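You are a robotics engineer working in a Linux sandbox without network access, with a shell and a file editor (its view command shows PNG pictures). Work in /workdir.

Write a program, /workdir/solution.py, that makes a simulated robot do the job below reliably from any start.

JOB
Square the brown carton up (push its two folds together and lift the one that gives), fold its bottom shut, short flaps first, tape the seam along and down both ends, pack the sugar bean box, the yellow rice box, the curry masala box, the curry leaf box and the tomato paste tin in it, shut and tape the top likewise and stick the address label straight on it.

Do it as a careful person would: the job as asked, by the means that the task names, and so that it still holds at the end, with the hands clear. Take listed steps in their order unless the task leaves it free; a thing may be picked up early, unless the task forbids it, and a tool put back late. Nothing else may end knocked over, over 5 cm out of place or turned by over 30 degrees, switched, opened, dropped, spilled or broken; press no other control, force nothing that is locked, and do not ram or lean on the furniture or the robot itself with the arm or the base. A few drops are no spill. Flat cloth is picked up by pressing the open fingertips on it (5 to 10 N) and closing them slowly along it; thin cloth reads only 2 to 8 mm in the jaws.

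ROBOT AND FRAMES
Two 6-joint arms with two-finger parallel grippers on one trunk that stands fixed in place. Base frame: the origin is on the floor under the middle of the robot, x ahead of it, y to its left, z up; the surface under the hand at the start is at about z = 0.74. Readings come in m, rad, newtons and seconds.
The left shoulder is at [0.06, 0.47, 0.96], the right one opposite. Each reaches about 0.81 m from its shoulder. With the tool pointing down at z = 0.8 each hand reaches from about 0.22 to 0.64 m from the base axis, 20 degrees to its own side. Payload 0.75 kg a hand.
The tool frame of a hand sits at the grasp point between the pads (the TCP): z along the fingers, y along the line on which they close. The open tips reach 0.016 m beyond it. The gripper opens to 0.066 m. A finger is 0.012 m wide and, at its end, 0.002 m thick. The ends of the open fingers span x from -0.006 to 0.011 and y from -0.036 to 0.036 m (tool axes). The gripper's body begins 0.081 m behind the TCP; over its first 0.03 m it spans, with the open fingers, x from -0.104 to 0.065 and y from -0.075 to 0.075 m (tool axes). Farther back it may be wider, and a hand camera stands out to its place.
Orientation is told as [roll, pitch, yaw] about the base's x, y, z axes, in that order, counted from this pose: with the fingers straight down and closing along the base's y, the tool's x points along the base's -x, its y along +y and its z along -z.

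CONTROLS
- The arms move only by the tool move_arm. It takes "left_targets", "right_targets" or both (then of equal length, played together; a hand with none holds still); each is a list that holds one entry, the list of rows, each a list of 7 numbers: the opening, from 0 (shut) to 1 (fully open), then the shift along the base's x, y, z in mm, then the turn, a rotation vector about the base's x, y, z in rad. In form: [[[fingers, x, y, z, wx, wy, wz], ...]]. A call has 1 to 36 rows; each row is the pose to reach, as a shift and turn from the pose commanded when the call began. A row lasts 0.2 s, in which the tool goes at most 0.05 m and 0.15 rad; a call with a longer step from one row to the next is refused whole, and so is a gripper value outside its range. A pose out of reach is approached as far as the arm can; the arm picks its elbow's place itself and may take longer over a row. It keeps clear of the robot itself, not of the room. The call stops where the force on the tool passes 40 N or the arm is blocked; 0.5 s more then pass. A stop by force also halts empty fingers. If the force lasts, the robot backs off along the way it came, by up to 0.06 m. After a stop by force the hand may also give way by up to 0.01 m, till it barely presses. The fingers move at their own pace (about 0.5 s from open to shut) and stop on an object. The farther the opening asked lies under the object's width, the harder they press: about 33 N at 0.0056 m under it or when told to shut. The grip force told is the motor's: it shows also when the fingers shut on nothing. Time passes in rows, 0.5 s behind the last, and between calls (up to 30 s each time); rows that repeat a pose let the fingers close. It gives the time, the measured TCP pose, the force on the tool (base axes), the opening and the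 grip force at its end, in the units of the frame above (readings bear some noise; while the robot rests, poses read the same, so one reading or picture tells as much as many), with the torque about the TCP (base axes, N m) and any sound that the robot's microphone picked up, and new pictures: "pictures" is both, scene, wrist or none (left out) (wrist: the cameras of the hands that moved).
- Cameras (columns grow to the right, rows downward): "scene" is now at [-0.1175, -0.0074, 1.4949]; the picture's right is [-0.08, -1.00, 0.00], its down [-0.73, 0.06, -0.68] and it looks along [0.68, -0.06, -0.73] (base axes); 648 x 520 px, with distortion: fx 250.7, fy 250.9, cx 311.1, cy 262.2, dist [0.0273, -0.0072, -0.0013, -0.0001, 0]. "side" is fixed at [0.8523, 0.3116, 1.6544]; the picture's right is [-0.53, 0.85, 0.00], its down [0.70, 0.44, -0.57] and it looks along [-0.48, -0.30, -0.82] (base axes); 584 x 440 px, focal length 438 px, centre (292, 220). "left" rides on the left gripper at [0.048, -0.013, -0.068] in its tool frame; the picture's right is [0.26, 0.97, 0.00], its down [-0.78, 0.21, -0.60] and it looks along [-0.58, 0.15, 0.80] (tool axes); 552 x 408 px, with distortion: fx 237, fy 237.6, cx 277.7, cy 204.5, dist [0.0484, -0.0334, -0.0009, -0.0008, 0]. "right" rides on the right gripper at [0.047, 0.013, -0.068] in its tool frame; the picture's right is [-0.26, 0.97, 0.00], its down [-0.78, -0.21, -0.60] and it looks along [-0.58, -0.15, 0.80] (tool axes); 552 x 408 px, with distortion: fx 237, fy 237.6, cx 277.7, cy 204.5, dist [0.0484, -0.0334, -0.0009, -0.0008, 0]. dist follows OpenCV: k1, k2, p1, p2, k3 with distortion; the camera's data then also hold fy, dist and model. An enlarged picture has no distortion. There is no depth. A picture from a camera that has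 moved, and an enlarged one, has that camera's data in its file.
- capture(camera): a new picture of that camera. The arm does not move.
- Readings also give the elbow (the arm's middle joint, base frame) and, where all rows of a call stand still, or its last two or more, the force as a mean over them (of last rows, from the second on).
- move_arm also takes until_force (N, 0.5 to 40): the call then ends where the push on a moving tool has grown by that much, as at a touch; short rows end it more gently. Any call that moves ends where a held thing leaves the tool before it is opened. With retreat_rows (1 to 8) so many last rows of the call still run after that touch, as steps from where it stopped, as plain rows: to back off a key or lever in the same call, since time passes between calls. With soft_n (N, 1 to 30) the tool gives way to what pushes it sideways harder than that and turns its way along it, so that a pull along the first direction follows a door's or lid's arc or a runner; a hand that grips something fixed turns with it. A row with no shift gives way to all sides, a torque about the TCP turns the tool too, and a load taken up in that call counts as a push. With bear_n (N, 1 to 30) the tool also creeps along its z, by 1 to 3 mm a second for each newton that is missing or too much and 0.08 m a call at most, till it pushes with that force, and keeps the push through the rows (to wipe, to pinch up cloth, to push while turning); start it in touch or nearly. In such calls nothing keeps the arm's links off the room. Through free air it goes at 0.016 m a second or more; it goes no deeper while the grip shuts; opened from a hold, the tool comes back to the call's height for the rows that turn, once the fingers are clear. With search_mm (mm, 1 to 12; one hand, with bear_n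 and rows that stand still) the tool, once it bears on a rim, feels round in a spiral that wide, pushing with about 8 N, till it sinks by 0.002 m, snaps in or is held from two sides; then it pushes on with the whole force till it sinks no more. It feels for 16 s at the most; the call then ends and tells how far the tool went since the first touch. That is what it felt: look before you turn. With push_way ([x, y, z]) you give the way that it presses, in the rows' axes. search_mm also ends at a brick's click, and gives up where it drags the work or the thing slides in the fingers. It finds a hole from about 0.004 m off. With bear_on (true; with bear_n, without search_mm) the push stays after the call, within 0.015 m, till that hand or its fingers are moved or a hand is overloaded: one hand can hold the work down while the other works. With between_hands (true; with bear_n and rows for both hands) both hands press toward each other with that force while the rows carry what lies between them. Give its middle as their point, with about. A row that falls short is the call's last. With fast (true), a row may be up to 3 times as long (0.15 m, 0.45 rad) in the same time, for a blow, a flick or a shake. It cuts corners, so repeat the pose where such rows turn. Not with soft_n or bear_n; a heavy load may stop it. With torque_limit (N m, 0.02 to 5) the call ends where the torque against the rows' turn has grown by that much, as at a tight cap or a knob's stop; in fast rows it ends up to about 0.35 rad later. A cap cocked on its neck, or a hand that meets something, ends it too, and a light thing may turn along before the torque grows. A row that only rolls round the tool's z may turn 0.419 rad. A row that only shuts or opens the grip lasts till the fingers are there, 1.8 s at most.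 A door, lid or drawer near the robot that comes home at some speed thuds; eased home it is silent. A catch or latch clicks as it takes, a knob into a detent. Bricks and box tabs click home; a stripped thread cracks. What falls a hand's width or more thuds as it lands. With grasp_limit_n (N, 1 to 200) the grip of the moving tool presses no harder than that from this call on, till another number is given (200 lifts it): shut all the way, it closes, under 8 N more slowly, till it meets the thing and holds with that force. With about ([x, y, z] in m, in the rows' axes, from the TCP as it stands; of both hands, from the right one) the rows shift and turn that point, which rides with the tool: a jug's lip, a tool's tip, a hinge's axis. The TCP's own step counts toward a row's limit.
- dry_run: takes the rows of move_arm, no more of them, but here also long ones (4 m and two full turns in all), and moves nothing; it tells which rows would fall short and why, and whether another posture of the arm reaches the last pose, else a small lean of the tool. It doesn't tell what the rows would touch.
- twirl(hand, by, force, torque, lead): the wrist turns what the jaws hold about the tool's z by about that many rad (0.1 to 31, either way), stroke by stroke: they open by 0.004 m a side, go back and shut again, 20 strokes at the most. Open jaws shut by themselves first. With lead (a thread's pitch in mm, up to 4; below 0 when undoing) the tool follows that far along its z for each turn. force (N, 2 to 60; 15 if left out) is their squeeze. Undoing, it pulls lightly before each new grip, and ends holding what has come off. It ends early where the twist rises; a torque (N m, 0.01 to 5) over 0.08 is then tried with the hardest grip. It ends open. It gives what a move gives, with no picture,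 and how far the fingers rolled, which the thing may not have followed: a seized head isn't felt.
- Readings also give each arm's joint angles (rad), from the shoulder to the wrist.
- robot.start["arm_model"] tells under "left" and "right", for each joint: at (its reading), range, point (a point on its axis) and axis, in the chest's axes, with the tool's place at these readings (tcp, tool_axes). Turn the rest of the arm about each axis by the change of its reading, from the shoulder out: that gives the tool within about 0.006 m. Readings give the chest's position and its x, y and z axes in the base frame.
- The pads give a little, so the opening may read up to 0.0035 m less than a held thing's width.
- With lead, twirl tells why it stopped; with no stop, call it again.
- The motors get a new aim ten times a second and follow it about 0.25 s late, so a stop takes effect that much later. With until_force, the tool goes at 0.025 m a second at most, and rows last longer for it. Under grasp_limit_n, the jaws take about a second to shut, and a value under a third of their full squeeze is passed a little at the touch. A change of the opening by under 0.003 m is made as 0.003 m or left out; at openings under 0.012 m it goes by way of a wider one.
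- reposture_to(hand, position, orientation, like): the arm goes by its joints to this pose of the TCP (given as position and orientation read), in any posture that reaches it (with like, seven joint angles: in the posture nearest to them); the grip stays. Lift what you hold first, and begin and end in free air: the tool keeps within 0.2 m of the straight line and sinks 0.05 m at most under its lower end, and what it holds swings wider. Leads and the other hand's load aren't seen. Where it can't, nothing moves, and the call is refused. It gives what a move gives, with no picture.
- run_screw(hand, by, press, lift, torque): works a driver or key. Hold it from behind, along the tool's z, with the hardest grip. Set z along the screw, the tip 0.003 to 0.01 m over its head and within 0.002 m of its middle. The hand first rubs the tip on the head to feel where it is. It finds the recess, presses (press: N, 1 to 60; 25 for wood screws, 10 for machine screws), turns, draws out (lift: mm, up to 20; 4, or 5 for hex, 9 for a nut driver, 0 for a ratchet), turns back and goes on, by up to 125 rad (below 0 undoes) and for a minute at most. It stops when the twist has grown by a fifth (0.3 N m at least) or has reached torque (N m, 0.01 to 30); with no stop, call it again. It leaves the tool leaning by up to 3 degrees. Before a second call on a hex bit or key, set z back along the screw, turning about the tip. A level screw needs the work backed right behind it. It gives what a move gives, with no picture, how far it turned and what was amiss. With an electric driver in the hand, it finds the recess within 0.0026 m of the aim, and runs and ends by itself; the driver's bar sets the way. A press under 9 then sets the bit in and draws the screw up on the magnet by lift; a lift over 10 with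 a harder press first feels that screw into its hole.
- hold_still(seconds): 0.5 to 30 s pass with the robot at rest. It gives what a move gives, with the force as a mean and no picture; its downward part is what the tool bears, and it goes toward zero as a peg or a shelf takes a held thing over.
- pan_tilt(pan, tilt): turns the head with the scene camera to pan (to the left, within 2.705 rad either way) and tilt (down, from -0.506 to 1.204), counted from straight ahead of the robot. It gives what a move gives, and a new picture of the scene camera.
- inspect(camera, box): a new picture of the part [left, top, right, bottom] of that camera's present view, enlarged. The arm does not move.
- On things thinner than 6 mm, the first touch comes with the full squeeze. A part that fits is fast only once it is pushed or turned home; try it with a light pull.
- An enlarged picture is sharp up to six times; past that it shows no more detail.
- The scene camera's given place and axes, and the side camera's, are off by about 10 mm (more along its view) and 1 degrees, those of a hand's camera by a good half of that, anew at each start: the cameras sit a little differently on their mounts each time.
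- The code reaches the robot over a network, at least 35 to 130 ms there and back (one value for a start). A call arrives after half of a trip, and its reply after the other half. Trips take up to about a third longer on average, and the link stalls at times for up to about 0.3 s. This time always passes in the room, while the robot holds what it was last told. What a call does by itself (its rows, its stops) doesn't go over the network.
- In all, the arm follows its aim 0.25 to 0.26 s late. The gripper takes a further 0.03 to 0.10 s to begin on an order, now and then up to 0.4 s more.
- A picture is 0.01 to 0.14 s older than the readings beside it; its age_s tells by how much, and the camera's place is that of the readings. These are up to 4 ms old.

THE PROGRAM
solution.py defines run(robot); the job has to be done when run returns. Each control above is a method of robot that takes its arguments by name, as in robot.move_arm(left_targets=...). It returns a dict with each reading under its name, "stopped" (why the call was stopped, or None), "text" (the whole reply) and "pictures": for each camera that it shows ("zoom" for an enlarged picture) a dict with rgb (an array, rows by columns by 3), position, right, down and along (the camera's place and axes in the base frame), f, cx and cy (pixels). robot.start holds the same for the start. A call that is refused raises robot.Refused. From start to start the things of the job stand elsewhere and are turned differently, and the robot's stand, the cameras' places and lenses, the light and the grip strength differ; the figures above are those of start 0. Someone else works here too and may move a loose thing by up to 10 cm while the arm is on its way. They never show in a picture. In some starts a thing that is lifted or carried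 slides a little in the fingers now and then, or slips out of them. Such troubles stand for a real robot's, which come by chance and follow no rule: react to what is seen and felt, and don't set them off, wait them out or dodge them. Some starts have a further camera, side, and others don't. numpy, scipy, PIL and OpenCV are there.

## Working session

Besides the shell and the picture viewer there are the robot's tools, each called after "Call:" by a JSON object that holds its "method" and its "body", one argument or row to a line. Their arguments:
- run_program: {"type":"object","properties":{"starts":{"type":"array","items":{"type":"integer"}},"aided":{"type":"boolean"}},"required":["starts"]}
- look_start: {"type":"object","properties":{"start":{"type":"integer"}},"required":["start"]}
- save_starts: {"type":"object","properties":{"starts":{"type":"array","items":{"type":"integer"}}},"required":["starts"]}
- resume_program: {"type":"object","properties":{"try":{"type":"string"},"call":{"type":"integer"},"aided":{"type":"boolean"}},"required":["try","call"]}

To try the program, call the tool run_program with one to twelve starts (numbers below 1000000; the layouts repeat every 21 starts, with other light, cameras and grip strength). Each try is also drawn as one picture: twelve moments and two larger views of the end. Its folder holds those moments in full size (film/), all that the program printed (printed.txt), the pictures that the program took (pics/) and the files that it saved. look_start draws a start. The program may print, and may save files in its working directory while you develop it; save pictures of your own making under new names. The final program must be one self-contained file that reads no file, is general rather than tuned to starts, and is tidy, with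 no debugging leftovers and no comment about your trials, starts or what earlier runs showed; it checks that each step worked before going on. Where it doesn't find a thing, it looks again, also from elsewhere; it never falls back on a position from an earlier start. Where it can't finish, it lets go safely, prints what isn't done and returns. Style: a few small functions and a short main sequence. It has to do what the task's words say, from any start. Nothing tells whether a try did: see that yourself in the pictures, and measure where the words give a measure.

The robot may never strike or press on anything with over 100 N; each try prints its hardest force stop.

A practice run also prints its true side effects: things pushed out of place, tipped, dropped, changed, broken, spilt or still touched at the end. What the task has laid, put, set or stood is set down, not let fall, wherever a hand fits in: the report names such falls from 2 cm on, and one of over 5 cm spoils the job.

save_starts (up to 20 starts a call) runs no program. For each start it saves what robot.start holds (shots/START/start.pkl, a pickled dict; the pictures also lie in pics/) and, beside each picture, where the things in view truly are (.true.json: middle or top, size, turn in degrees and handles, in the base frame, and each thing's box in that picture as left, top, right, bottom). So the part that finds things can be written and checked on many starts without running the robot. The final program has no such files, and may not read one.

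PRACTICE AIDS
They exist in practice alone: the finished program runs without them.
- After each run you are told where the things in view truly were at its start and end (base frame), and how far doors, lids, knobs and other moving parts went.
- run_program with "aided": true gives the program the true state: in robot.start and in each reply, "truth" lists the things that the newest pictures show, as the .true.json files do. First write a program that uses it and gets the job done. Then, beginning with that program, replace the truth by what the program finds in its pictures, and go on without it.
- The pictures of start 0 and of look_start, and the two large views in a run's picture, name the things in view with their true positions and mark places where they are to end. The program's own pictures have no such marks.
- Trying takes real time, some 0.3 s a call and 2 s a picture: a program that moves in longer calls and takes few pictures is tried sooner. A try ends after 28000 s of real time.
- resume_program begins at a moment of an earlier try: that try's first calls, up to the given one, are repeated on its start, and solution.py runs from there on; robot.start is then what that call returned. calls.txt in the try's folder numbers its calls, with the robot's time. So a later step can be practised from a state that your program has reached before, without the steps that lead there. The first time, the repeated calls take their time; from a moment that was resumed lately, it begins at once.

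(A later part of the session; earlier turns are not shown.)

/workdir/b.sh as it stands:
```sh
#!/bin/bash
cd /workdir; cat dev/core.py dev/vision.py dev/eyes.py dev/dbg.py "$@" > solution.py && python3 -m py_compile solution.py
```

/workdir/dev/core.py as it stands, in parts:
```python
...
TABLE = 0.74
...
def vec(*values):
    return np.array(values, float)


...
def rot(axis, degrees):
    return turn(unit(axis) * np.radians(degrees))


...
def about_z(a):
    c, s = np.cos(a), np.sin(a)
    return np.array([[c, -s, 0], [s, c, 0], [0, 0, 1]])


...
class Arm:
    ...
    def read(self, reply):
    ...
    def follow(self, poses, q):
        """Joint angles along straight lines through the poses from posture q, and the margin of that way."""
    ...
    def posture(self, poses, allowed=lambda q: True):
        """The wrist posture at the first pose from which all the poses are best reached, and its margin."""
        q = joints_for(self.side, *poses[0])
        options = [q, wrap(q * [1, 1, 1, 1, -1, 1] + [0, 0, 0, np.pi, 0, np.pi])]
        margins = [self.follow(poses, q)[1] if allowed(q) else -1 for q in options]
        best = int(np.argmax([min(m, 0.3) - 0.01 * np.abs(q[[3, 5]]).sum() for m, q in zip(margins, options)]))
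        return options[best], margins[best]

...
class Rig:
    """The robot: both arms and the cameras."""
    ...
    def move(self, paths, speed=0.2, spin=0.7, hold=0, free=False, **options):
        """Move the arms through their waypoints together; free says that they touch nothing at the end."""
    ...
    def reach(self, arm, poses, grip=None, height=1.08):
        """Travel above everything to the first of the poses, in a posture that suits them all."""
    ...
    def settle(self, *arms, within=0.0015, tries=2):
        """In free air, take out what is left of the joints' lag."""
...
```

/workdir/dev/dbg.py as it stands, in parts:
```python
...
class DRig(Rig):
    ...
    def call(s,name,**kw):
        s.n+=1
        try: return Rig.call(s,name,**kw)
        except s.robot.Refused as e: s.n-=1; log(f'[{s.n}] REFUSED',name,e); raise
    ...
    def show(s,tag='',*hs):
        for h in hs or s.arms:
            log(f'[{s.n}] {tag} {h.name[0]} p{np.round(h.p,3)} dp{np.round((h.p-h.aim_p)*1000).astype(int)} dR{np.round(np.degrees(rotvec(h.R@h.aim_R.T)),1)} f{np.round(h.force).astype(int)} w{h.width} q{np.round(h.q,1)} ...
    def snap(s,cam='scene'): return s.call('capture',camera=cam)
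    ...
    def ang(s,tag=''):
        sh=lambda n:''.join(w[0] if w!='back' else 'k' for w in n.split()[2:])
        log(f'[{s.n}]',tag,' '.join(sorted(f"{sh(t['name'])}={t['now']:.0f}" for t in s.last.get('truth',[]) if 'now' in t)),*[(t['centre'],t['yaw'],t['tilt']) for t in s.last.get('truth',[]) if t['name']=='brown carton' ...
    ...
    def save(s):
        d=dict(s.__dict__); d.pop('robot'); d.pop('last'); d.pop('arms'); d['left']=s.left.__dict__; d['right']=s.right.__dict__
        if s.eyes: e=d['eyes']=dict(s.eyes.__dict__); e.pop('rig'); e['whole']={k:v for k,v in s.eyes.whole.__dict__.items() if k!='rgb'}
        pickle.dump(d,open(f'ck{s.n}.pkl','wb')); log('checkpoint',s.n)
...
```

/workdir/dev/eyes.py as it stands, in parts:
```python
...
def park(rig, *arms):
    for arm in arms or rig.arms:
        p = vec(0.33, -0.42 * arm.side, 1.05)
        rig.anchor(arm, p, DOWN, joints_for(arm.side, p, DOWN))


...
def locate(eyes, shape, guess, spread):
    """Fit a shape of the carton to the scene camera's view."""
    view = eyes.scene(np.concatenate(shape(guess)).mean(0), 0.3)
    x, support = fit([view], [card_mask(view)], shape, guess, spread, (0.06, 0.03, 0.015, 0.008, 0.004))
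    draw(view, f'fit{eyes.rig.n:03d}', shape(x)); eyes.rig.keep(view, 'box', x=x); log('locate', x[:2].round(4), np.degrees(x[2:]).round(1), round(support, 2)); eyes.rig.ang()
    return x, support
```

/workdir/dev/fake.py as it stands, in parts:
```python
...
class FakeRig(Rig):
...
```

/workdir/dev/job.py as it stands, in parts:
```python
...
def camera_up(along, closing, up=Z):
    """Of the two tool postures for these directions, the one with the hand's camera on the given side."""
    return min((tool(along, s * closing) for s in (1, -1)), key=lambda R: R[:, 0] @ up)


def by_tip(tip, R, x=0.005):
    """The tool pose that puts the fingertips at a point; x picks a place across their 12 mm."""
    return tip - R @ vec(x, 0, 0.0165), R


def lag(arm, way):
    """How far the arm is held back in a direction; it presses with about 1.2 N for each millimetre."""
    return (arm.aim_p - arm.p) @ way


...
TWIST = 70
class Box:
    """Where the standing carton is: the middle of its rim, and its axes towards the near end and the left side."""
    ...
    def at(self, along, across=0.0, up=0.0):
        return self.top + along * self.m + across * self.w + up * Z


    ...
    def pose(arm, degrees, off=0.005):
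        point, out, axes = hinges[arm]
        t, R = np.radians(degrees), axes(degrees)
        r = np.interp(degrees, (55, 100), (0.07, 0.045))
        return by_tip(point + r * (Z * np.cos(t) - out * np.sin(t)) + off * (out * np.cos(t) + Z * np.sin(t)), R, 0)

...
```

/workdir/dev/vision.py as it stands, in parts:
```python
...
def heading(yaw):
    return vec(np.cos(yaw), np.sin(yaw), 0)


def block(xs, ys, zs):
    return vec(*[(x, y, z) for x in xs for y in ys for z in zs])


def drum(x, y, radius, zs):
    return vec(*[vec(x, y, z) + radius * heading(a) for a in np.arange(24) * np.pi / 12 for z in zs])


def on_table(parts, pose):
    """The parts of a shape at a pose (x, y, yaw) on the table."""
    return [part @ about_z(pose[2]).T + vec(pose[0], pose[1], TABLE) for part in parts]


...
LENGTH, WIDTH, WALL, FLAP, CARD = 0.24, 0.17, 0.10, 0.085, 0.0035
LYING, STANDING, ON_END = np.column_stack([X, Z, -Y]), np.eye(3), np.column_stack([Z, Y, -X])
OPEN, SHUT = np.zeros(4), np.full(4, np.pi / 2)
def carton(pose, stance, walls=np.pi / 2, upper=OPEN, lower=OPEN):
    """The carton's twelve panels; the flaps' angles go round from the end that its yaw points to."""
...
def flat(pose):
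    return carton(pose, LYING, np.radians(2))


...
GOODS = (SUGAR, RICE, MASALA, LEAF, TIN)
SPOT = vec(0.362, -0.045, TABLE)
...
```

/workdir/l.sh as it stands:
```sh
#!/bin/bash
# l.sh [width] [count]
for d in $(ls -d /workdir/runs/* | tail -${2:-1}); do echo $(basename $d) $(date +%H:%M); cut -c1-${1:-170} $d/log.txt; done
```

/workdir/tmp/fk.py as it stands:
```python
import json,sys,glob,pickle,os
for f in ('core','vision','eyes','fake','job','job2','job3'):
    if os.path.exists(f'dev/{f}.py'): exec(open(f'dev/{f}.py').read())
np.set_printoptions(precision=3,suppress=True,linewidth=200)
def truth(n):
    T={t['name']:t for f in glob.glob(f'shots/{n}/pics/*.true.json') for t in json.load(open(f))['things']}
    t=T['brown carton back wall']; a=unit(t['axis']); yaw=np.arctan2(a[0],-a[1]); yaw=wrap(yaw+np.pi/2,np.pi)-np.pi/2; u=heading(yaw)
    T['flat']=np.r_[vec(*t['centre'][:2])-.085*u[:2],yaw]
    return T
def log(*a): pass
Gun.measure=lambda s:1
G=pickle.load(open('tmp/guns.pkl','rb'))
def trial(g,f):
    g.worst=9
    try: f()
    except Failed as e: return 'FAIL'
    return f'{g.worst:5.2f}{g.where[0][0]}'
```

View /workdir/tmp/m.png

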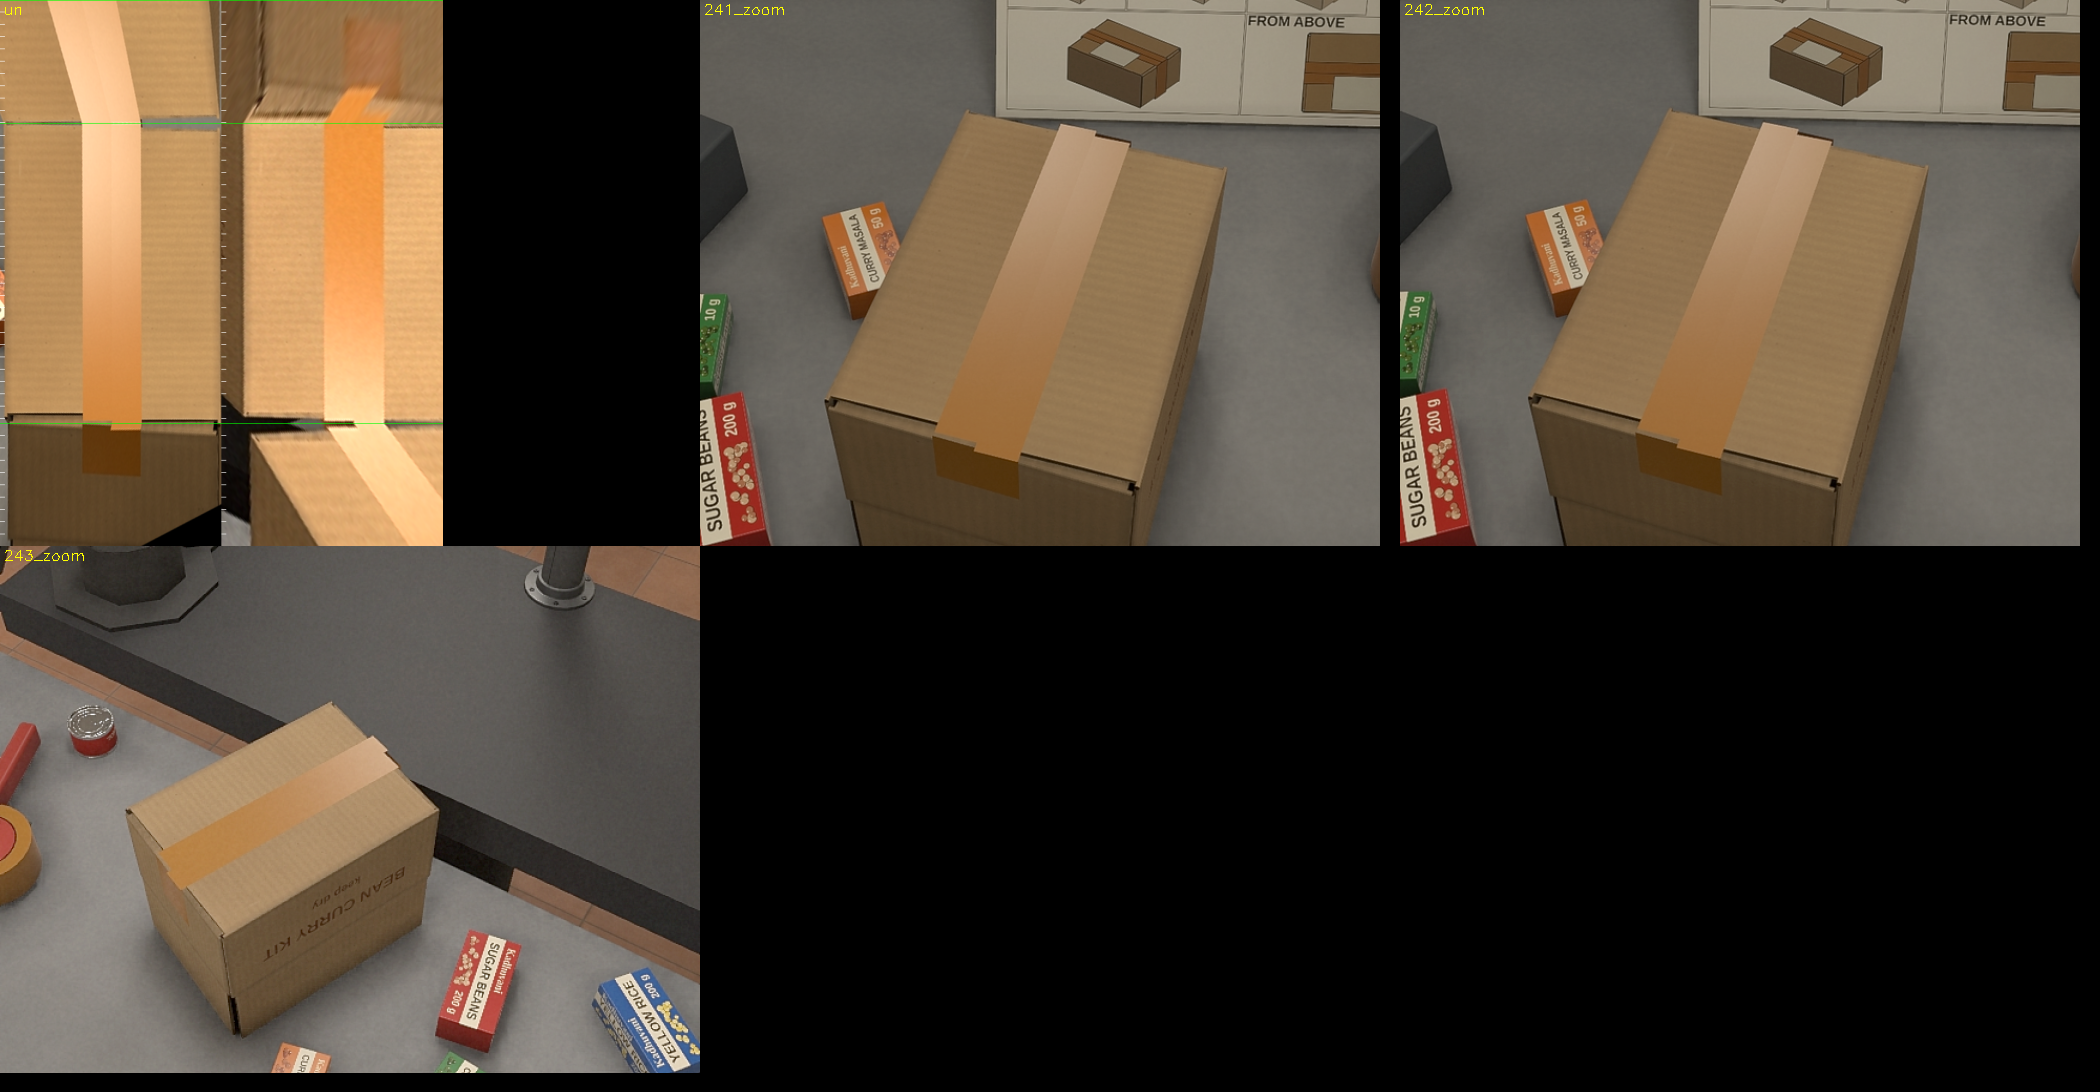

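```bash
cd /workdir
cat > dev/job3.py <<'EOF'


# ---------------------------------------------------------------- turning over

def tip_on_end(rig, box):
    """Hold the upturned carton between the fingertips by its long walls and roll it onto its far end."""
    m, w = box.m, box.w
    press = 0.0

    def holding(arm, degrees, clear, gap=0.0):
        t, Q = np.radians(degrees), rot(w, ROLL * degrees)
        middle = box.at(-0.04 * degrees / 90)
        middle[2] = TABLE + clear + 0.136 * np.cos(t) + 0.1235 * np.sin(t)
        tip = middle + Q @ (0.03 * m + 0.015 * Z) - arm.side * (WIDTH / 2 + CARD + gap - press) * w
        return by_tip(tip, Q @ camera_up(arm.side * w, m))

    steps = [(0, 0.01)] + [(d, 0.012) for d in range(10, 91, 10)] + [(90, 0)]
    for a in rig.arms:
        rig.reach(a, [holding(a, 0, 0.03, 0.03), holding(a, 0, 0)] + [holding(a, *s) for s in steps], 1.0, height=1.02)
    rig.move({a: [holding(a, 0, 0, 0.012)] for a in rig.arms}, speed=0.05, free=True)
    rig.settle(*rig.arms)
    for _ in range(5):
        rig.move({a: [holding(a, 0, 0)] for a in rig.arms}, speed=0.03)
        held = np.mean([lag(a, a.side * w) for a in rig.arms])
        log('lag', round(press, 4), round(held, 4), rig.left.force, rig.right.force)
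        if held > 0.008:
            break
        press += min(0.0095 - held, 0.006)
    for part in (steps[:4], steps[4:7], steps[7:]):
        rig.move({a: [holding(a, *s) for s in part] for a in rig.arms}, speed=0.1, spin=0.5)
        held = np.mean([lag(a, a.side * w) for a in rig.arms])
        press += np.clip(0.009 - held, -0.002, 0.003)
        rig.snap(); rig.ang(f'{held:.4f}'); rig.show()
    rig.move({a: [holding(a, 90, 0, press + 0.025), holding(a, 90, 0.1, press + 0.04)] for a in rig.arms}, speed=0.08)
    park(rig)
    return np.r_[box.at(-0.04)[:2], box.pose[2]]


ROLL = -1


def set_upright(rig, pose):
    """Pinch the long top flaps of the carton that stands on end, roll it onto its bottom and bend those flaps outwards."""
    centre, m = vec(*pose[:2], 0), heading(pose[2])
    w = np.cross(m, Z)

    def holding(arm, degrees, clear, splay):
        share, t = degrees / 90, np.radians(degrees)
        Q = rot(Z, (90 + TWIST - np.degrees(pose[2])) * share) @ rot(w, ROLL * degrees)
        middle = centre + (PACKING * [1, 1, 0] - centre) * share + (TABLE + clear + 0.1235 * np.cos(t) + 0.055 * np.sin(t)) * Z
        out = rot(Z, arm.side * splay)
        hinge = 0.0512 * m - arm.side * (WIDTH + CARD) / 2 * w + 0.02 * Z
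        return middle + Q @ (hinge + out @ (0.063 * m)), Q @ out @ camera_up(-m - 0.3 * Z, w)

    def ways(arm):
        p, R = holding(arm, 0, 0, 0)
        return ([(p - 0.06 * R[:, 2], R), (p, R)], [holding(arm, d, 0.01, 10) for d in range(0, 91, 15)] + [holding(arm, 90, 0, 10)],
                [holding(arm, 90, 0, s) for s in np.linspace(20, 65, 5)])

    for a in rig.arms:
        rig.reach(a, sum(ways(a), []), 0.6)
    rig.move({a: ways(a)[0][1:] for a in rig.arms}, speed=0.06, free=True)
    rig.settle(*rig.arms)
    rig.move({a: [(None, None, 0)] for a in rig.arms}, hold=4)
    rig.show('pinch')
    rig.move({a: ways(a)[1] for a in rig.arms}, speed=0.1, spin=0.5)
    rig.snap(); rig.ang(); rig.show('stood')
    rig.move({a: ways(a)[2] for a in rig.arms}, speed=0.08, spin=0.5)
    rig.snap(); rig.ang(); rig.show('splay')
    rig.call('hold_still', seconds=8)
    rig.move({a: [holding(a, 90, 0, s) for s in (50, 35)] for a in rig.arms}, speed=0.08, spin=0.5)
    rig.move({a: [(None, None, 0.5)] for a in rig.arms}, hold=2)
    rig.move({a: [(a.aim_p - 0.06 * a.aim_R[:, 2],)] for a in rig.arms}, speed=0.08)
    park(rig)


PACKING = vec(0.39, -0.04, TABLE)
EOF
cat > tmp/h1.py <<'EOF'
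exec(open('tmp/fk.py').read())
b=Box(vec(.362,-.045,np.radians(160)),.186); print(rot(b.w,ROLL*90)@Z, -b.m, rot(Z,1*30)@b.m, -b.w)
for dx,dy,da in ((0,0,0),(.015,.015,4),(.015,-.015,-4),(-.015,.015,-4),(-.015,-.015,4)):
    b=Box(vec(SPOT[0]+dx,SPOT[1]+dy,np.radians(90+TWIST+da)),.186); g=FakeRig()
    print(trial(g,lambda:tip_on_end(g,b)),g.where[1:]); print('   ',trial(g,lambda:set_upright(g,np.r_[b.at(-.04)[:2],b.pose[2]])),g.where[1:])
EOF
python3 tmp/h1.py
```

```text
[-0.94   0.342  0.   ] [ 0.94  -0.342 -0.   ] [-0.985 -0.174  0.   ] [-0.342 -0.94   0.   ]
 0.16l (array([0.404, 0.013, 0.834]), array([ 0.58,  1.06,  1.34, -1.4 , -1.42, -0.84]))
    FAIL (array([0.404, 0.013, 0.834]), array([ 0.58,  1.06,  1.34, -1.4 , -1.42, -0.84]))
 0.19l (array([0.415, 0.031, 0.834]), array([ 0.54,  1.03,  1.42, -1.37, -1.4 , -0.9 ]))
    FAIL (array([0.415, 0.031, 0.834]), array([ 0.54,  1.03,  1.42, -1.37, -1.4 , -0.9 ]))
 0.05l (array([ 0.423, -0.005,  0.834]), array([ 0.58,  1.17,  1.08, -1.47, -1.44, -0.69]))
    FAIL (array([ 0.423, -0.005,  0.834]), array([ 0.58,  1.17,  1.08, -1.47, -1.44, -0.69]))
 0.15r (array([ 0.312, -0.157,  0.833]), array([ 0.65,  0.78,  2.49, -0.5 , -1.68, -1.63]))
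    FAIL (array([ 0.312, -0.157,  0.833]), array([ 0.65,  0.78,  2.49, -0.5 , -1.68, -1.63]))
 0.21l (array([0.385, 0.001, 0.833]), array([ 0.63,  1.01,  1.47, -1.29, -1.36, -0.94]))
    FAIL (array([0.385, 0.001, 0.833]), array([ 0.63,  1.01,  1.47, -1.29, -1.36, -0.94]))
```

```bash
cd /workdir && sed -i 's/ROLL \* degrees/degrees/; /^ROLL = -1/,+2d' dev/job3.py && sed -i 's/^b=Box.*$//' tmp/h1.py && python3 tmp/h1.py
```

```text
 0.20l (array([ 0.442, -0.001,  0.894]), array([ 0.56,  1.02,  1.17, -1.45, -1.4 ,  2.52]))
    FAIL (array([ 0.442, -0.001,  0.894]), array([ 0.56,  1.02,  1.17, -1.45, -1.4 ,  2.52]))
 0.24l (array([0.454, 0.02 , 0.894]), array([ 0.52,  0.98,  1.26, -1.42, -1.38,  2.46]))
    FAIL (array([0.454, 0.02 , 0.894]), array([ 0.52,  0.98,  1.26, -1.42, -1.38,  2.46]))
 0.04l (array([ 0.46 , -0.021,  0.894]), array([ 0.57,  1.18,  0.83, -1.51, -1.43,  2.7 ]))
    FAIL (array([ 0.46 , -0.021,  0.894]), array([ 0.57,  1.18,  0.83, -1.51, -1.43,  2.7 ]))
 0.21l (array([0.43 , 0.009, 0.894]), array([ 0.55,  1.01,  1.18, -1.49, -1.46,  2.52]))
    FAIL (array([0.43 , 0.009, 0.894]), array([ 0.55,  1.01,  1.18, -1.49, -1.46,  2.52]))
 0.27l (array([ 0.424, -0.01 ,  0.894]), array([ 0.6 ,  0.95,  1.32, -1.36, -1.32,  2.42]))
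    FAIL (array([ 0.424, -0.01 ,  0.894]), array([ 0.6 ,  0.95,  1.32, -1.36, -1.32,  2.42]))
```

```bash
cd /workdir && python3 - <<'EOF'
s=open('dev/job3.py').read()
s=s.replace("""        t, Q = np.radians(degrees), rot(w, degrees)
        middle = box.at(-0.04 * degrees / 90)
        middle[2] = TABLE + clear + 0.136 * np.cos(t) + 0.1235 * np.sin(t)
        tip = middle + Q @ (0.03 * m + 0.015 * Z) - arm.side * (WIDTH / 2 + CARD + gap - press) * w
""","""        t, (x, y, yaw) = np.radians(degrees), box.pose + (END_POSE - box.pose) * degrees / 90
        Q = about_z(yaw - box.pose[2]) @ rot(w, degrees)
        middle = vec(x, y, TABLE + clear + 0.136 * np.cos(t) + 0.1235 * np.sin(t))
        tip = middle + Q @ (0.03 * m + 0.015 * Z - arm.side * (WIDTH / 2 + CARD + gap - press) * w)
""").replace("""    return np.r_[box.at(-0.04)[:2], box.pose[2]]
""","")
s=s.replace("holding(a, 90, 0.1, press + 0.04)]","holding(a, 90, 0.1, press + 0.04)]")
s+="END_POSE = vec(0.405, -0.035, np.radians(170))\n"
open('dev/job3.py','w').write(s)
EOF
cat > tmp/h1.py <<'EOF'
exec(open('tmp/fk.py').read())
def verbose(g):
    def reach(a,poses,*r,**k):
        q,m=a.posture(poses); print(a.name,round(m,2))
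        if m<.1:
            for x in a.follow(poses,q)[0]: print('     ',x)
        Rig.reach(g,a,poses,*r,**k)
    g.reach=reach
for dx,dy,da in ((0,0,0),(.015,.015,4),(.015,-.015,-4),(-.015,.015,-4),(-.015,-.015,4)):
    b=Box(vec(SPOT[0]+dx,SPOT[1]+dy,np.radians(90+TWIST+da)),.186); g=FakeRig()
    print(trial(g,lambda:tip_on_end(g,b)),g.where[1:])
    if not dx: verbose(g)
    print('   ',trial(g,lambda:set_upright(g,END_POSE+[dx,dy,np.radians(da)])),g.where[1:])
EOF
python3 tmp/h1.py
```

```text
 0.32r (array([ 0.294, -0.145,  0.896]), array([ 0.69,  0.5 ,  2.58, -0.53, -1.51,  0.03]))
left -0.15
      [ 1.564  0.452  2.079 -1.546  1.23   2.5  ]
      [ 1.411  0.529  2.016 -1.679  1.144  2.519]
      [ 1.356  0.425  2.18  -1.918  1.037  2.616]
      [ 1.261  0.207  2.116 -1.569  0.704  2.167]
      [ 1.133  0.139  1.943 -0.866  0.59   1.407]
      [ 1.     0.208  1.692 -0.273  0.779  0.796]
      [0.887 0.386 1.373 0.014 1.101 0.522]
      [0.803 0.674 0.933 0.164 1.488 0.426]
      [0.746 1.139 0.196 0.295 2.    0.469]
      [0.746 1.154 0.196 0.293 1.985 0.464]
      [0.679 1.167 0.196 0.444 1.926 0.404]
      [0.606 0.973 0.651 0.591 1.679 0.192]
      [0.539 0.94  0.816 0.761 1.598 0.012]
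      [ 0.481  0.959  0.906  0.933  1.582 -0.16 ]
      [ 0.436  1.017  0.942  1.099  1.613 -0.315]
    FAIL (array([ 0.294, -0.145,  0.896]), array([ 0.69,  0.5 ,  2.58, -0.53, -1.51,  0.03]))
 0.35l (array([0.385, 0.108, 0.926]), array([ 0.42,  0.66,  1.81, -1.46, -1.48,  0.67]))
    FAIL (array([0.385, 0.108, 0.926]), array([ 0.42,  0.66,  1.81, -1.46, -1.48,  0.67]))
 0.29l (array([0.405, 0.076, 0.926]), array([ 0.46,  0.79,  1.53, -1.54, -1.54,  0.83]))
    FAIL (array([0.405, 0.076, 0.926]), array([ 0.46,  0.79,  1.53, -1.54, -1.54,  0.83]))
 0.30r (array([ 0.272, -0.125,  0.896]), array([ 0.89,  0.5 ,  2.6 , -0.26, -1.53,  0.01]))
    FAIL (array([ 0.272, -0.125,  0.896]), array([ 0.89,  0.5 ,  2.6 , -0.26, -1.53,  0.01]))
 0.29r (array([ 0.286, -0.164,  0.896]), array([ 0.59,  0.49,  2.61, -0.7 , -1.54,  0.02]))
    FAIL (array([ 0.286, -0.164,  0.896]), array([ 0.59,  0.49,  2.61, -0.7 , -1.54,  0.02]))
```

```bash
cd /workdir && python3 - <<'EOF'
s=open('dev/job3.py').read()
s=s.replace("* w + 0.02 * Z","* w + 0.008 * Z").replace("camera_up(-m - 0.3 * Z, w)","camera_up(-m - 0.22 * Z, w)")
s=s.replace("[holding(arm, d, 0.01, 10) for d in range(0, 91, 15)] + [holding(arm, 90, 0, 10)]","[holding(arm, d, 0.01, min(8 + d / 3, 28)) for d in range(0, 91, 15)] + [holding(arm, 90, 0, 28)]").replace("np.linspace(20, 65, 5)","np.linspace(37, 65, 4)")
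s=s.replace("PACKING = vec(0.39, -0.04, TABLE)","PACKING = vec(0.387, -0.038, TABLE)")
open('dev/job3.py','w').write(s)
EOF
python3 tmp/h1.py
```

```text
 0.32r (array([ 0.294, -0.145,  0.896]), array([ 0.69,  0.5 ,  2.58, -0.53, -1.51,  0.03]))
left 0.11
right 0.38
     0.32l (array([0.444, 0.094, 0.873]), array([ 0.43,  0.9 ,  1.18,  1.13,  1.49, -0.42]))
 0.35l (array([0.385, 0.108, 0.926]), array([ 0.42,  0.66,  1.81, -1.46, -1.48,  0.67]))
     0.32l (array([0.444, 0.094, 0.873]), array([ 0.43,  0.9 ,  1.18,  1.13,  1.49, -0.42]))
 0.29l (array([0.405, 0.076, 0.926]), array([ 0.46,  0.79,  1.53, -1.54, -1.54,  0.83]))
     0.32l (array([0.444, 0.094, 0.873]), array([ 0.43,  0.9 ,  1.18,  1.13,  1.49, -0.42]))
 0.30r (array([ 0.272, -0.125,  0.896]), array([ 0.89,  0.5 ,  2.6 , -0.26, -1.53,  0.01]))
     0.27l (array([0.303, 0.1  , 0.881]), array([ 1.36,  0.47,  2.28, -2.05,  1.15,  2.78]))
 0.29r (array([ 0.286, -0.164,  0.896]), array([ 0.59,  0.49,  2.61, -0.7 , -1.54,  0.02]))
     0.32l (array([0.444, 0.094, 0.873]), array([ 0.43,  0.9 ,  1.18,  1.13,  1.49, -0.42]))
```

```bash
cd /workdir && cat > dev/f5.py <<'EOF'
def run(robot):
    g=DRig(robot,'056_start0/ck201'); eyes=g.eyes; L,R=g.arms; sp=vec(.03,.03,.15)
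    x=locate(eyes,lambda x:carton(x,STANDING,upper=SHUT),g.k['box'],sp)[0]
    tip_on_end(g,Box(x,.186))
    x=locate(eyes,lambda x:carton(x,ON_END,upper=OPEN,lower=SHUT),END_POSE,sp)[0]; g.k['box']=x; g.save()
    set_upright(g,x)
    x=locate(eyes,lambda x:carton(x,STANDING,upper=vec(0,x[3],0,x[4]),lower=SHUT),np.r_[PACKING[:2],np.radians([160,-35,-35])],np.r_[sp,.3,.3])[0]; g.k['box']=x; g.save()
EOF
python3 - <<'EOF'
exec(open('/workdir/dev/core.py').read()); exec(open('/workdir/dev/vision.py').read())
print(ON_END@Z, ON_END@X, np.linalg.det(ON_END))
EOF
```

```text
[-1.  0.  0.] [0. 0. 1.] 1.0
```

```bash
cd /workdir && sed -i 's/carton(x,ON_END,upper=OPEN,lower=SHUT)/carton(x,ON_END,upper=SHUT)/' dev/f5.py && ./b.sh dev/job.py dev/job2.py dev/job3.py dev/f5.py
```

```text
(no output)
```

Call:
{"method": "resume_program", "body": {
  "try": "056_start0",
  "call": 201,
  "aided": true
}}

```text
start 0: the program ran to its end; ended at 383 s after 45 calls; force stops 0; side effects: none; picture: runs/058_start0/film.png
truly, at the start (base frame, m): brown carton middle [0.35, -0.03, 0.742], turned -81.0 degrees; sugar bean box middle [0.329, 0.158, 0.761], turned 20.0 degrees; brown carton inside top [0.306, -0.037, 0.828], turned -81.0 degrees; yellow rice box middle [0.282, 0.334, 0.761], turned -127.0 degrees; curry masala box middle [0.521, 0.071, 0.755], turned 15.0 degrees; curry leaf box middle [0.45, 0.199, 0.754], turned -3.0 degrees; tomato paste tin middle [0.252, -0.398, 0.759], turned -117.0 degrees; address label middle [0.581, 0.265, 0.815], turned -123.0 degrees; brown carton left wall middle [0.344, 0.005, 0.749], turned to 2.0 degrees (shut 90.0, open 0.0); brown carton front bottom flap middle [0.257, -0.045, 0.742], turned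 to 0.0 degrees (shut 90.0, open 0.0); brown carton left bottom flap middle [0.255, -0.01, 0.749], turned to 0.0 degrees (shut 90.0, open 0.0); brown carton back wall middle [0.378, -0.197, 0.752], turned to 178.0 degrees (shut 90.0, open 0.0); brown carton left top flap middle [0.433, 0.02, 0.749], turned to 0.0 degrees (shut 90.0, open 0.0); brown carton front top flap middle [0.442, -0.014, 0.742], turned to 0.0 degrees (shut 90.0, open 0.0); brown carton back bottom flap middle [0.285, -0.213, 0.752], turned to 0.0 degrees (shut 90.0, open 0.0); brown carton back top flap middle [0.47, -0.182, 0.752], turned to 0.0 degrees (shut 90.0, open 0.0)
truly, at the end (base frame, m): brown carton middle [0.35, -0.118, 0.792], turned 158.0 degrees; sugar bean box middle [0.33, 0.17, 0.761], turned 11.0 degrees; brown carton inside top [0.382, -0.037, 0.748], turned 158.0 degrees; yellow rice box middle [0.282, 0.334, 0.761], turned -127.0 degrees; curry masala box middle [0.523, 0.071, 0.755], turned 15.0 degrees; curry leaf box middle [0.45, 0.199, 0.754], turned -3.0 degrees; tomato paste tin middle [0.252, -0.398, 0.759], turned -117.0 degrees; address label middle [0.581, 0.265, 0.815], turned -123.0 degrees; red tape gun middle [0.437, -0.388, 0.769], turned 19.0 degrees; brown carton front top flap middle [0.341, -0.14, 0.879], turned to -33.9 degrees (shut 90.0, open 0.0); brown carton back top flap middle [0.417, 0.068, 0.879], turned to -33.7 degrees (shut 90.0, open 0.0); brown carton left top flap middle [0.493, -0.081, 0.882], turned to 0.0 degrees (shut 90.0, open 0.0); label feeder middle [0.603, 0.251, 0.777], turned -123.0 degrees; brown carton right top flap middle [0.266, 0.008, 0.882], turned to 0.1 degrees (shut 90.0, open 0.0)
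truly, parts that move: brown carton left wall turns from 90 (shut) to 0 (open) degrees: 2 at the start, 2 to 88.1 on the way, 88.1 at the end; brown carton front bottom flap turns from 90 (shut) to 0 (open) degrees: 0 at the start, 0 to 90.2 on the way, 90.2 at the end; brown carton left bottom flap turns from 90 (shut) to 0 (open) degrees: 0 at the start, 0 to 90.8 on the way, 90 at the end; brown carton back wall turns from 90 (shut) to 0 (open) degrees: 178 at the start, 91.9 to 178 on the way, 91.9 at the end; brown carton left top flap turns from 90 (shut) to 0 (open) degrees: 0 at the start, 0 to 0 on the way, 0 at the end; brown carton front top flap turns from 90 (shut) to 0 (open) degrees: 0 at the start, -63.5 to 1.4 on the way, -33.9 at the end; brown carton back bottom flap turns from 90 (shut) to 0 (open) degrees: 0 at the start, 0 to 90.3 on the way, 90.3 at the end; brown carton back top flap turns from 90 (shut) to 0 (open) degrees: 0 at the start, -61.3 to 1.5 on the way, -33.7 at the end
```

```bash
cd /workdir && ./l.sh; python3 mont.py last './fit*.png,*scene' 4 460
```

```text
058_start0 02:53
locate [ 0.3562 -0.044 ] [159.1] 0.66
[202]  fbf=90 ftf=1 kw=92 lbf=91 rbf=94 rw=88 ([0.316, -0.128, 0.876], -22.0, 90)
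lag 0.0 0.0007 [-5.2  3.7  3.1] [-2.6 -3.2  2.8]
lag 0.006 0.0056 [-2.  16.8  4. ] [ -8.  -16.4   6.2]
lag 0.0099 0.0099 [-1.8 23.8  4.8] [-10.4 -24.4   9. ]
[215] 0.0100 fbf=90 ftf=-1 kbf=90 ktf=0 kw=92 lbf=91 lw=88 rbf=94 ([0.343, -0.123, 0.933], -19.0, 90)
[215]  l p[0.397 0.067 0.963] dp[11 12  0] dR[ 0.1 -0.   1.5] f[ 3 13 -4] w0.066 q[ 0.5  0.6  1.7 -1.4 -1.4  1.3]
[215]  r p[ 0.331 -0.133  0.961] dp[ 2 -6 -2] dR[-0.3  0.6 -0.8] f[ -6 -14  -6] w0.0657 q[ 0.6  0.2  2.5 -0.7 -1.2  0.8]
[217] 0.0085 fbf=90 ftf=-1 kbf=90 ktf=0 kw=92 lbf=90 lw=88 rbf=93 ([0.367, -0.123, 0.93], -15.0, 90)
[217]  l p[0.424 0.065 0.963] dp[10 10  0] dR[-0.1 -0.   1.7] f[-4 14  0] w0.0657 q[ 0.5  0.7  1.6 -1.4 -1.4  1.9]
[217]  r p[ 0.371 -0.137  0.96 ] dp[ 3 -5 -2] dR[ 0.2  0.4 -0.8] f[ -8 -12   2] w0.0657 q[ 0.5  0.3  2.3 -0.9 -1.2  1.4]
[219] 0.0088 fbf=90 ftf=-1 kbf=90 ktf=0 kw=92 lbf=90 ltf=-0 lw=88 rbf=92 ([0.393, -0.123, 0.868], 81.0, 90)
[219]  l p[0.451 0.066 0.895] dp[ 9 11  2] dR[0.  0.1 1.5] f[-4 12  4] w0.0657 q[ 0.5  0.8  1.5 -1.3 -1.4  2.3]
[219]  r p[ 0.413 -0.139  0.892] dp[ 5 -6 -1] dR[ 0.4  0.3 -1.4] f[ -7 -12   5] w0.0657 q[ 0.4  0.6  2.1 -1.  -1.4  1.9]
locate [ 0.4075 -0.036 ] [170.8] 0.45
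[223]  fbf=90 ftf=-1 ktf=0 kw=92 lbf=90 ltf=0 lw=88 ([0.389, -0.122, 0.863], 80.0, 88)
checkpoint 223
[235] pinch l p[0.308 0.069 0.873] dp[-1  1  2] dR[ 0.3 -0.2  0.4] f[ 0 -3 -1] w0.0025 q[ 1.4  0.6  2.  -1.7  1.2  2.6]
[235] pinch r p[ 0.279 -0.1    0.877] dp[-2  4  5] dR[ 1.  -0.6  0.1] f[ 0 -2  1] w0.0025 q[ 1.5  0.6  1.9 -1.4  1.5  2.5]
[237]  fbf=90 ftf=-25 kbf=90 ktf=-25 kw=92 ltf=0 lw=88 rtf=0 ([0.349, -0.122, 0.793], 159.0, 90)
[237] stood l p[0.432 0.068 0.902] dp[-2  0  0] dR[0.  0.1 0.3] f[-2  2  2] w0.0028 q[0.6 0.8 0.9 0.5 1.5 0.2]
[237] stood r p[ 0.357 -0.149  0.904] dp[2 1 2] dR[ 0.3 -0.1 -0.4] f[0 1 8] w0.0028 q[0.6 0.2 1.9 0.6 0.8 0.5]
[239]  fbf=90 ftf=-62 kbf=90 ktf=-60 kw=92 ltf=0 lw=88 rtf=0 ([0.35, -0.121, 0.792], 159.0, 90)
[239] splay l p[0.445 0.097 0.874] dp[1 2 1] dR[0.4 0.3 0. ] f[1 2 4] w0.0031 q[ 0.4  0.9  1.2  1.1  1.5 -0.4]
[239] splay r p[ 0.347 -0.177  0.874] dp[ 2 -1  1] dR[ 0.3  0.4 -0.5] f[ 0 -3  7] w0.0025 q[ 0.4  0.3  2.3  1.8  1.  -1. ]
locate [ 0.3804 -0.0312] [158.9 -33.2 -33.5] 0.85
[246]  ftf=-34 ktf=-34 ltf=0 rtf=0 ([0.35, -0.118, 0.792], 158.0, 90)
checkpoint 246
/workdir/runs/058_start0 8
```

View /workdir/tmp/m.png

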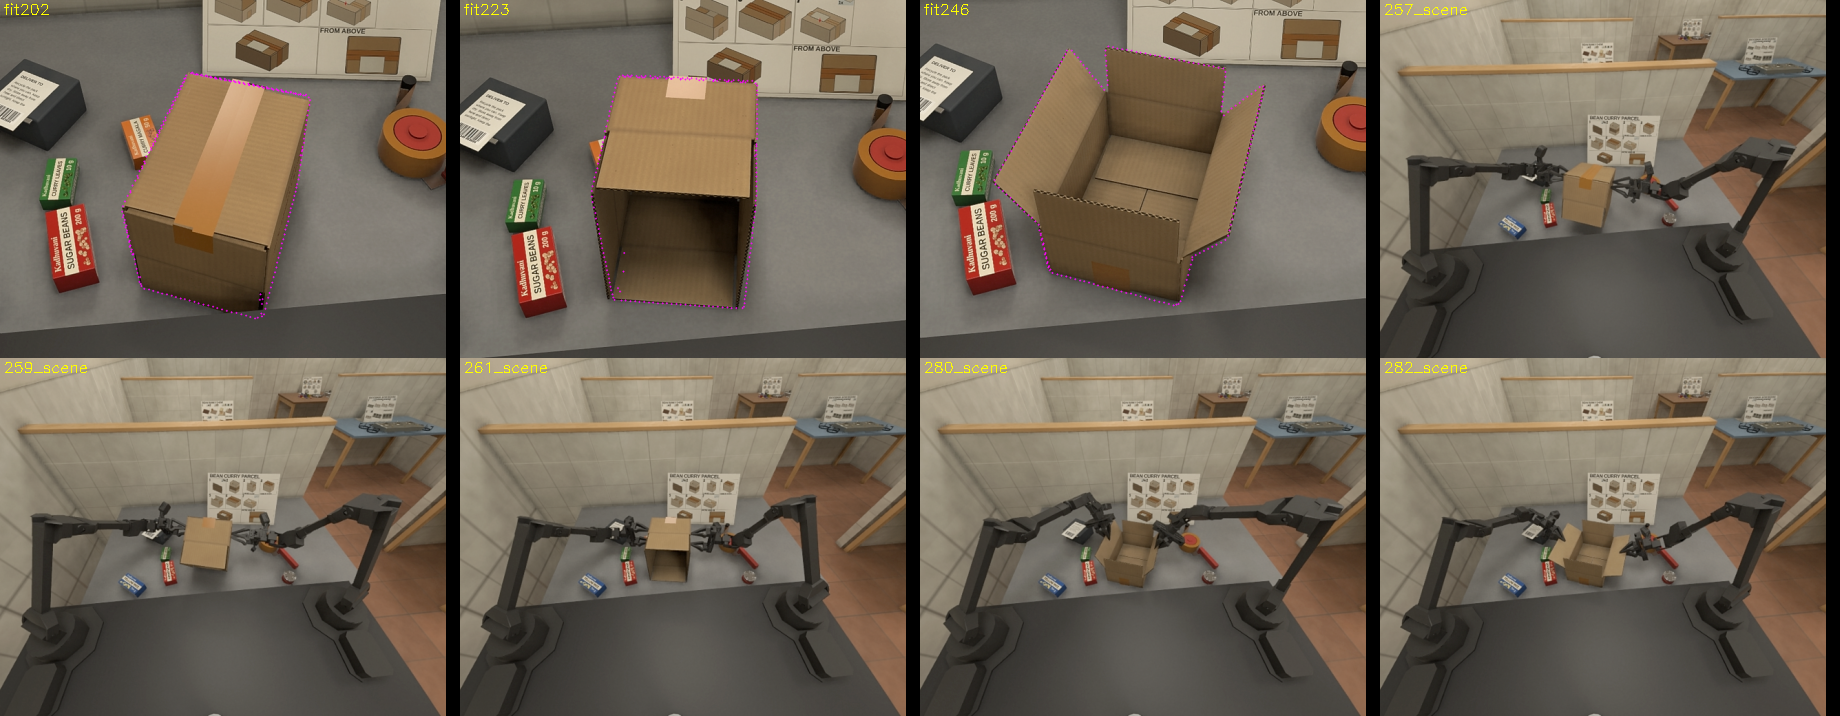

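```bash
cd /workdir && cat > tmp/h2.py <<'EOF'
exec(open('tmp/fk.py').read())
ims=[]
for n in range(20):
    T=truth(n); im=np.full((300,420,3),255,np.uint8)
    px=lambda P:np.int32(np.c_[(0.55-P[:,1])*380,(0.82-P[:,0])*380])
    def poly(P,c,t=1): cv2.polylines(im,[cv2.convexHull(px(P))],True,c,t)
    poly(np.concatenate(flat(T['flat'])),(200,200,200))
    for p in carton(np.r_[PACKING[:2],np.radians(160)],STANDING,upper=np.radians([0,-34,0,-34]),lower=SHUT): poly(p,(60,110,160))
    for th,c in zip(GOODS,((0,0,255),(255,0,0),(0,140,255),(0,160,0),(0,0,120))):
        t=T.get(th.name)
        if t: poly(on_table([block(*[(-s/2,s/2) for s in th.size])],np.r_[t['centre'][:2],np.radians(t['yaw'])])[0],c,2)
    t=T.get('address label')
    if t: poly(on_table([block((-.038,.038),(-.057,.057),(0,))],np.r_[t['centre'][:2],np.radians(t['yaw'])])[0],(0,0,0))
    for p in on_table([block((-.066,.066),(-.011,.011),(0,)),drum(.124,.027,.055,(0,)),drum(.232,-.036,.0125,(0,))],G[n]): poly(p,(120,0,200))
    poly(block((0,.17),(-.6,.6),(0,)),(0,0,0)); cv2.putText(im,str(n),(5,20),0,.7,(0,0,0),2); ims.append(im)
cv2.imwrite('tmp/m.png',np.vstack([np.hstack(ims[i:i+4]) for i in range(0,20,4)]))
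EOF
python3 tmp/h2.py
```

```text
(no output)
```

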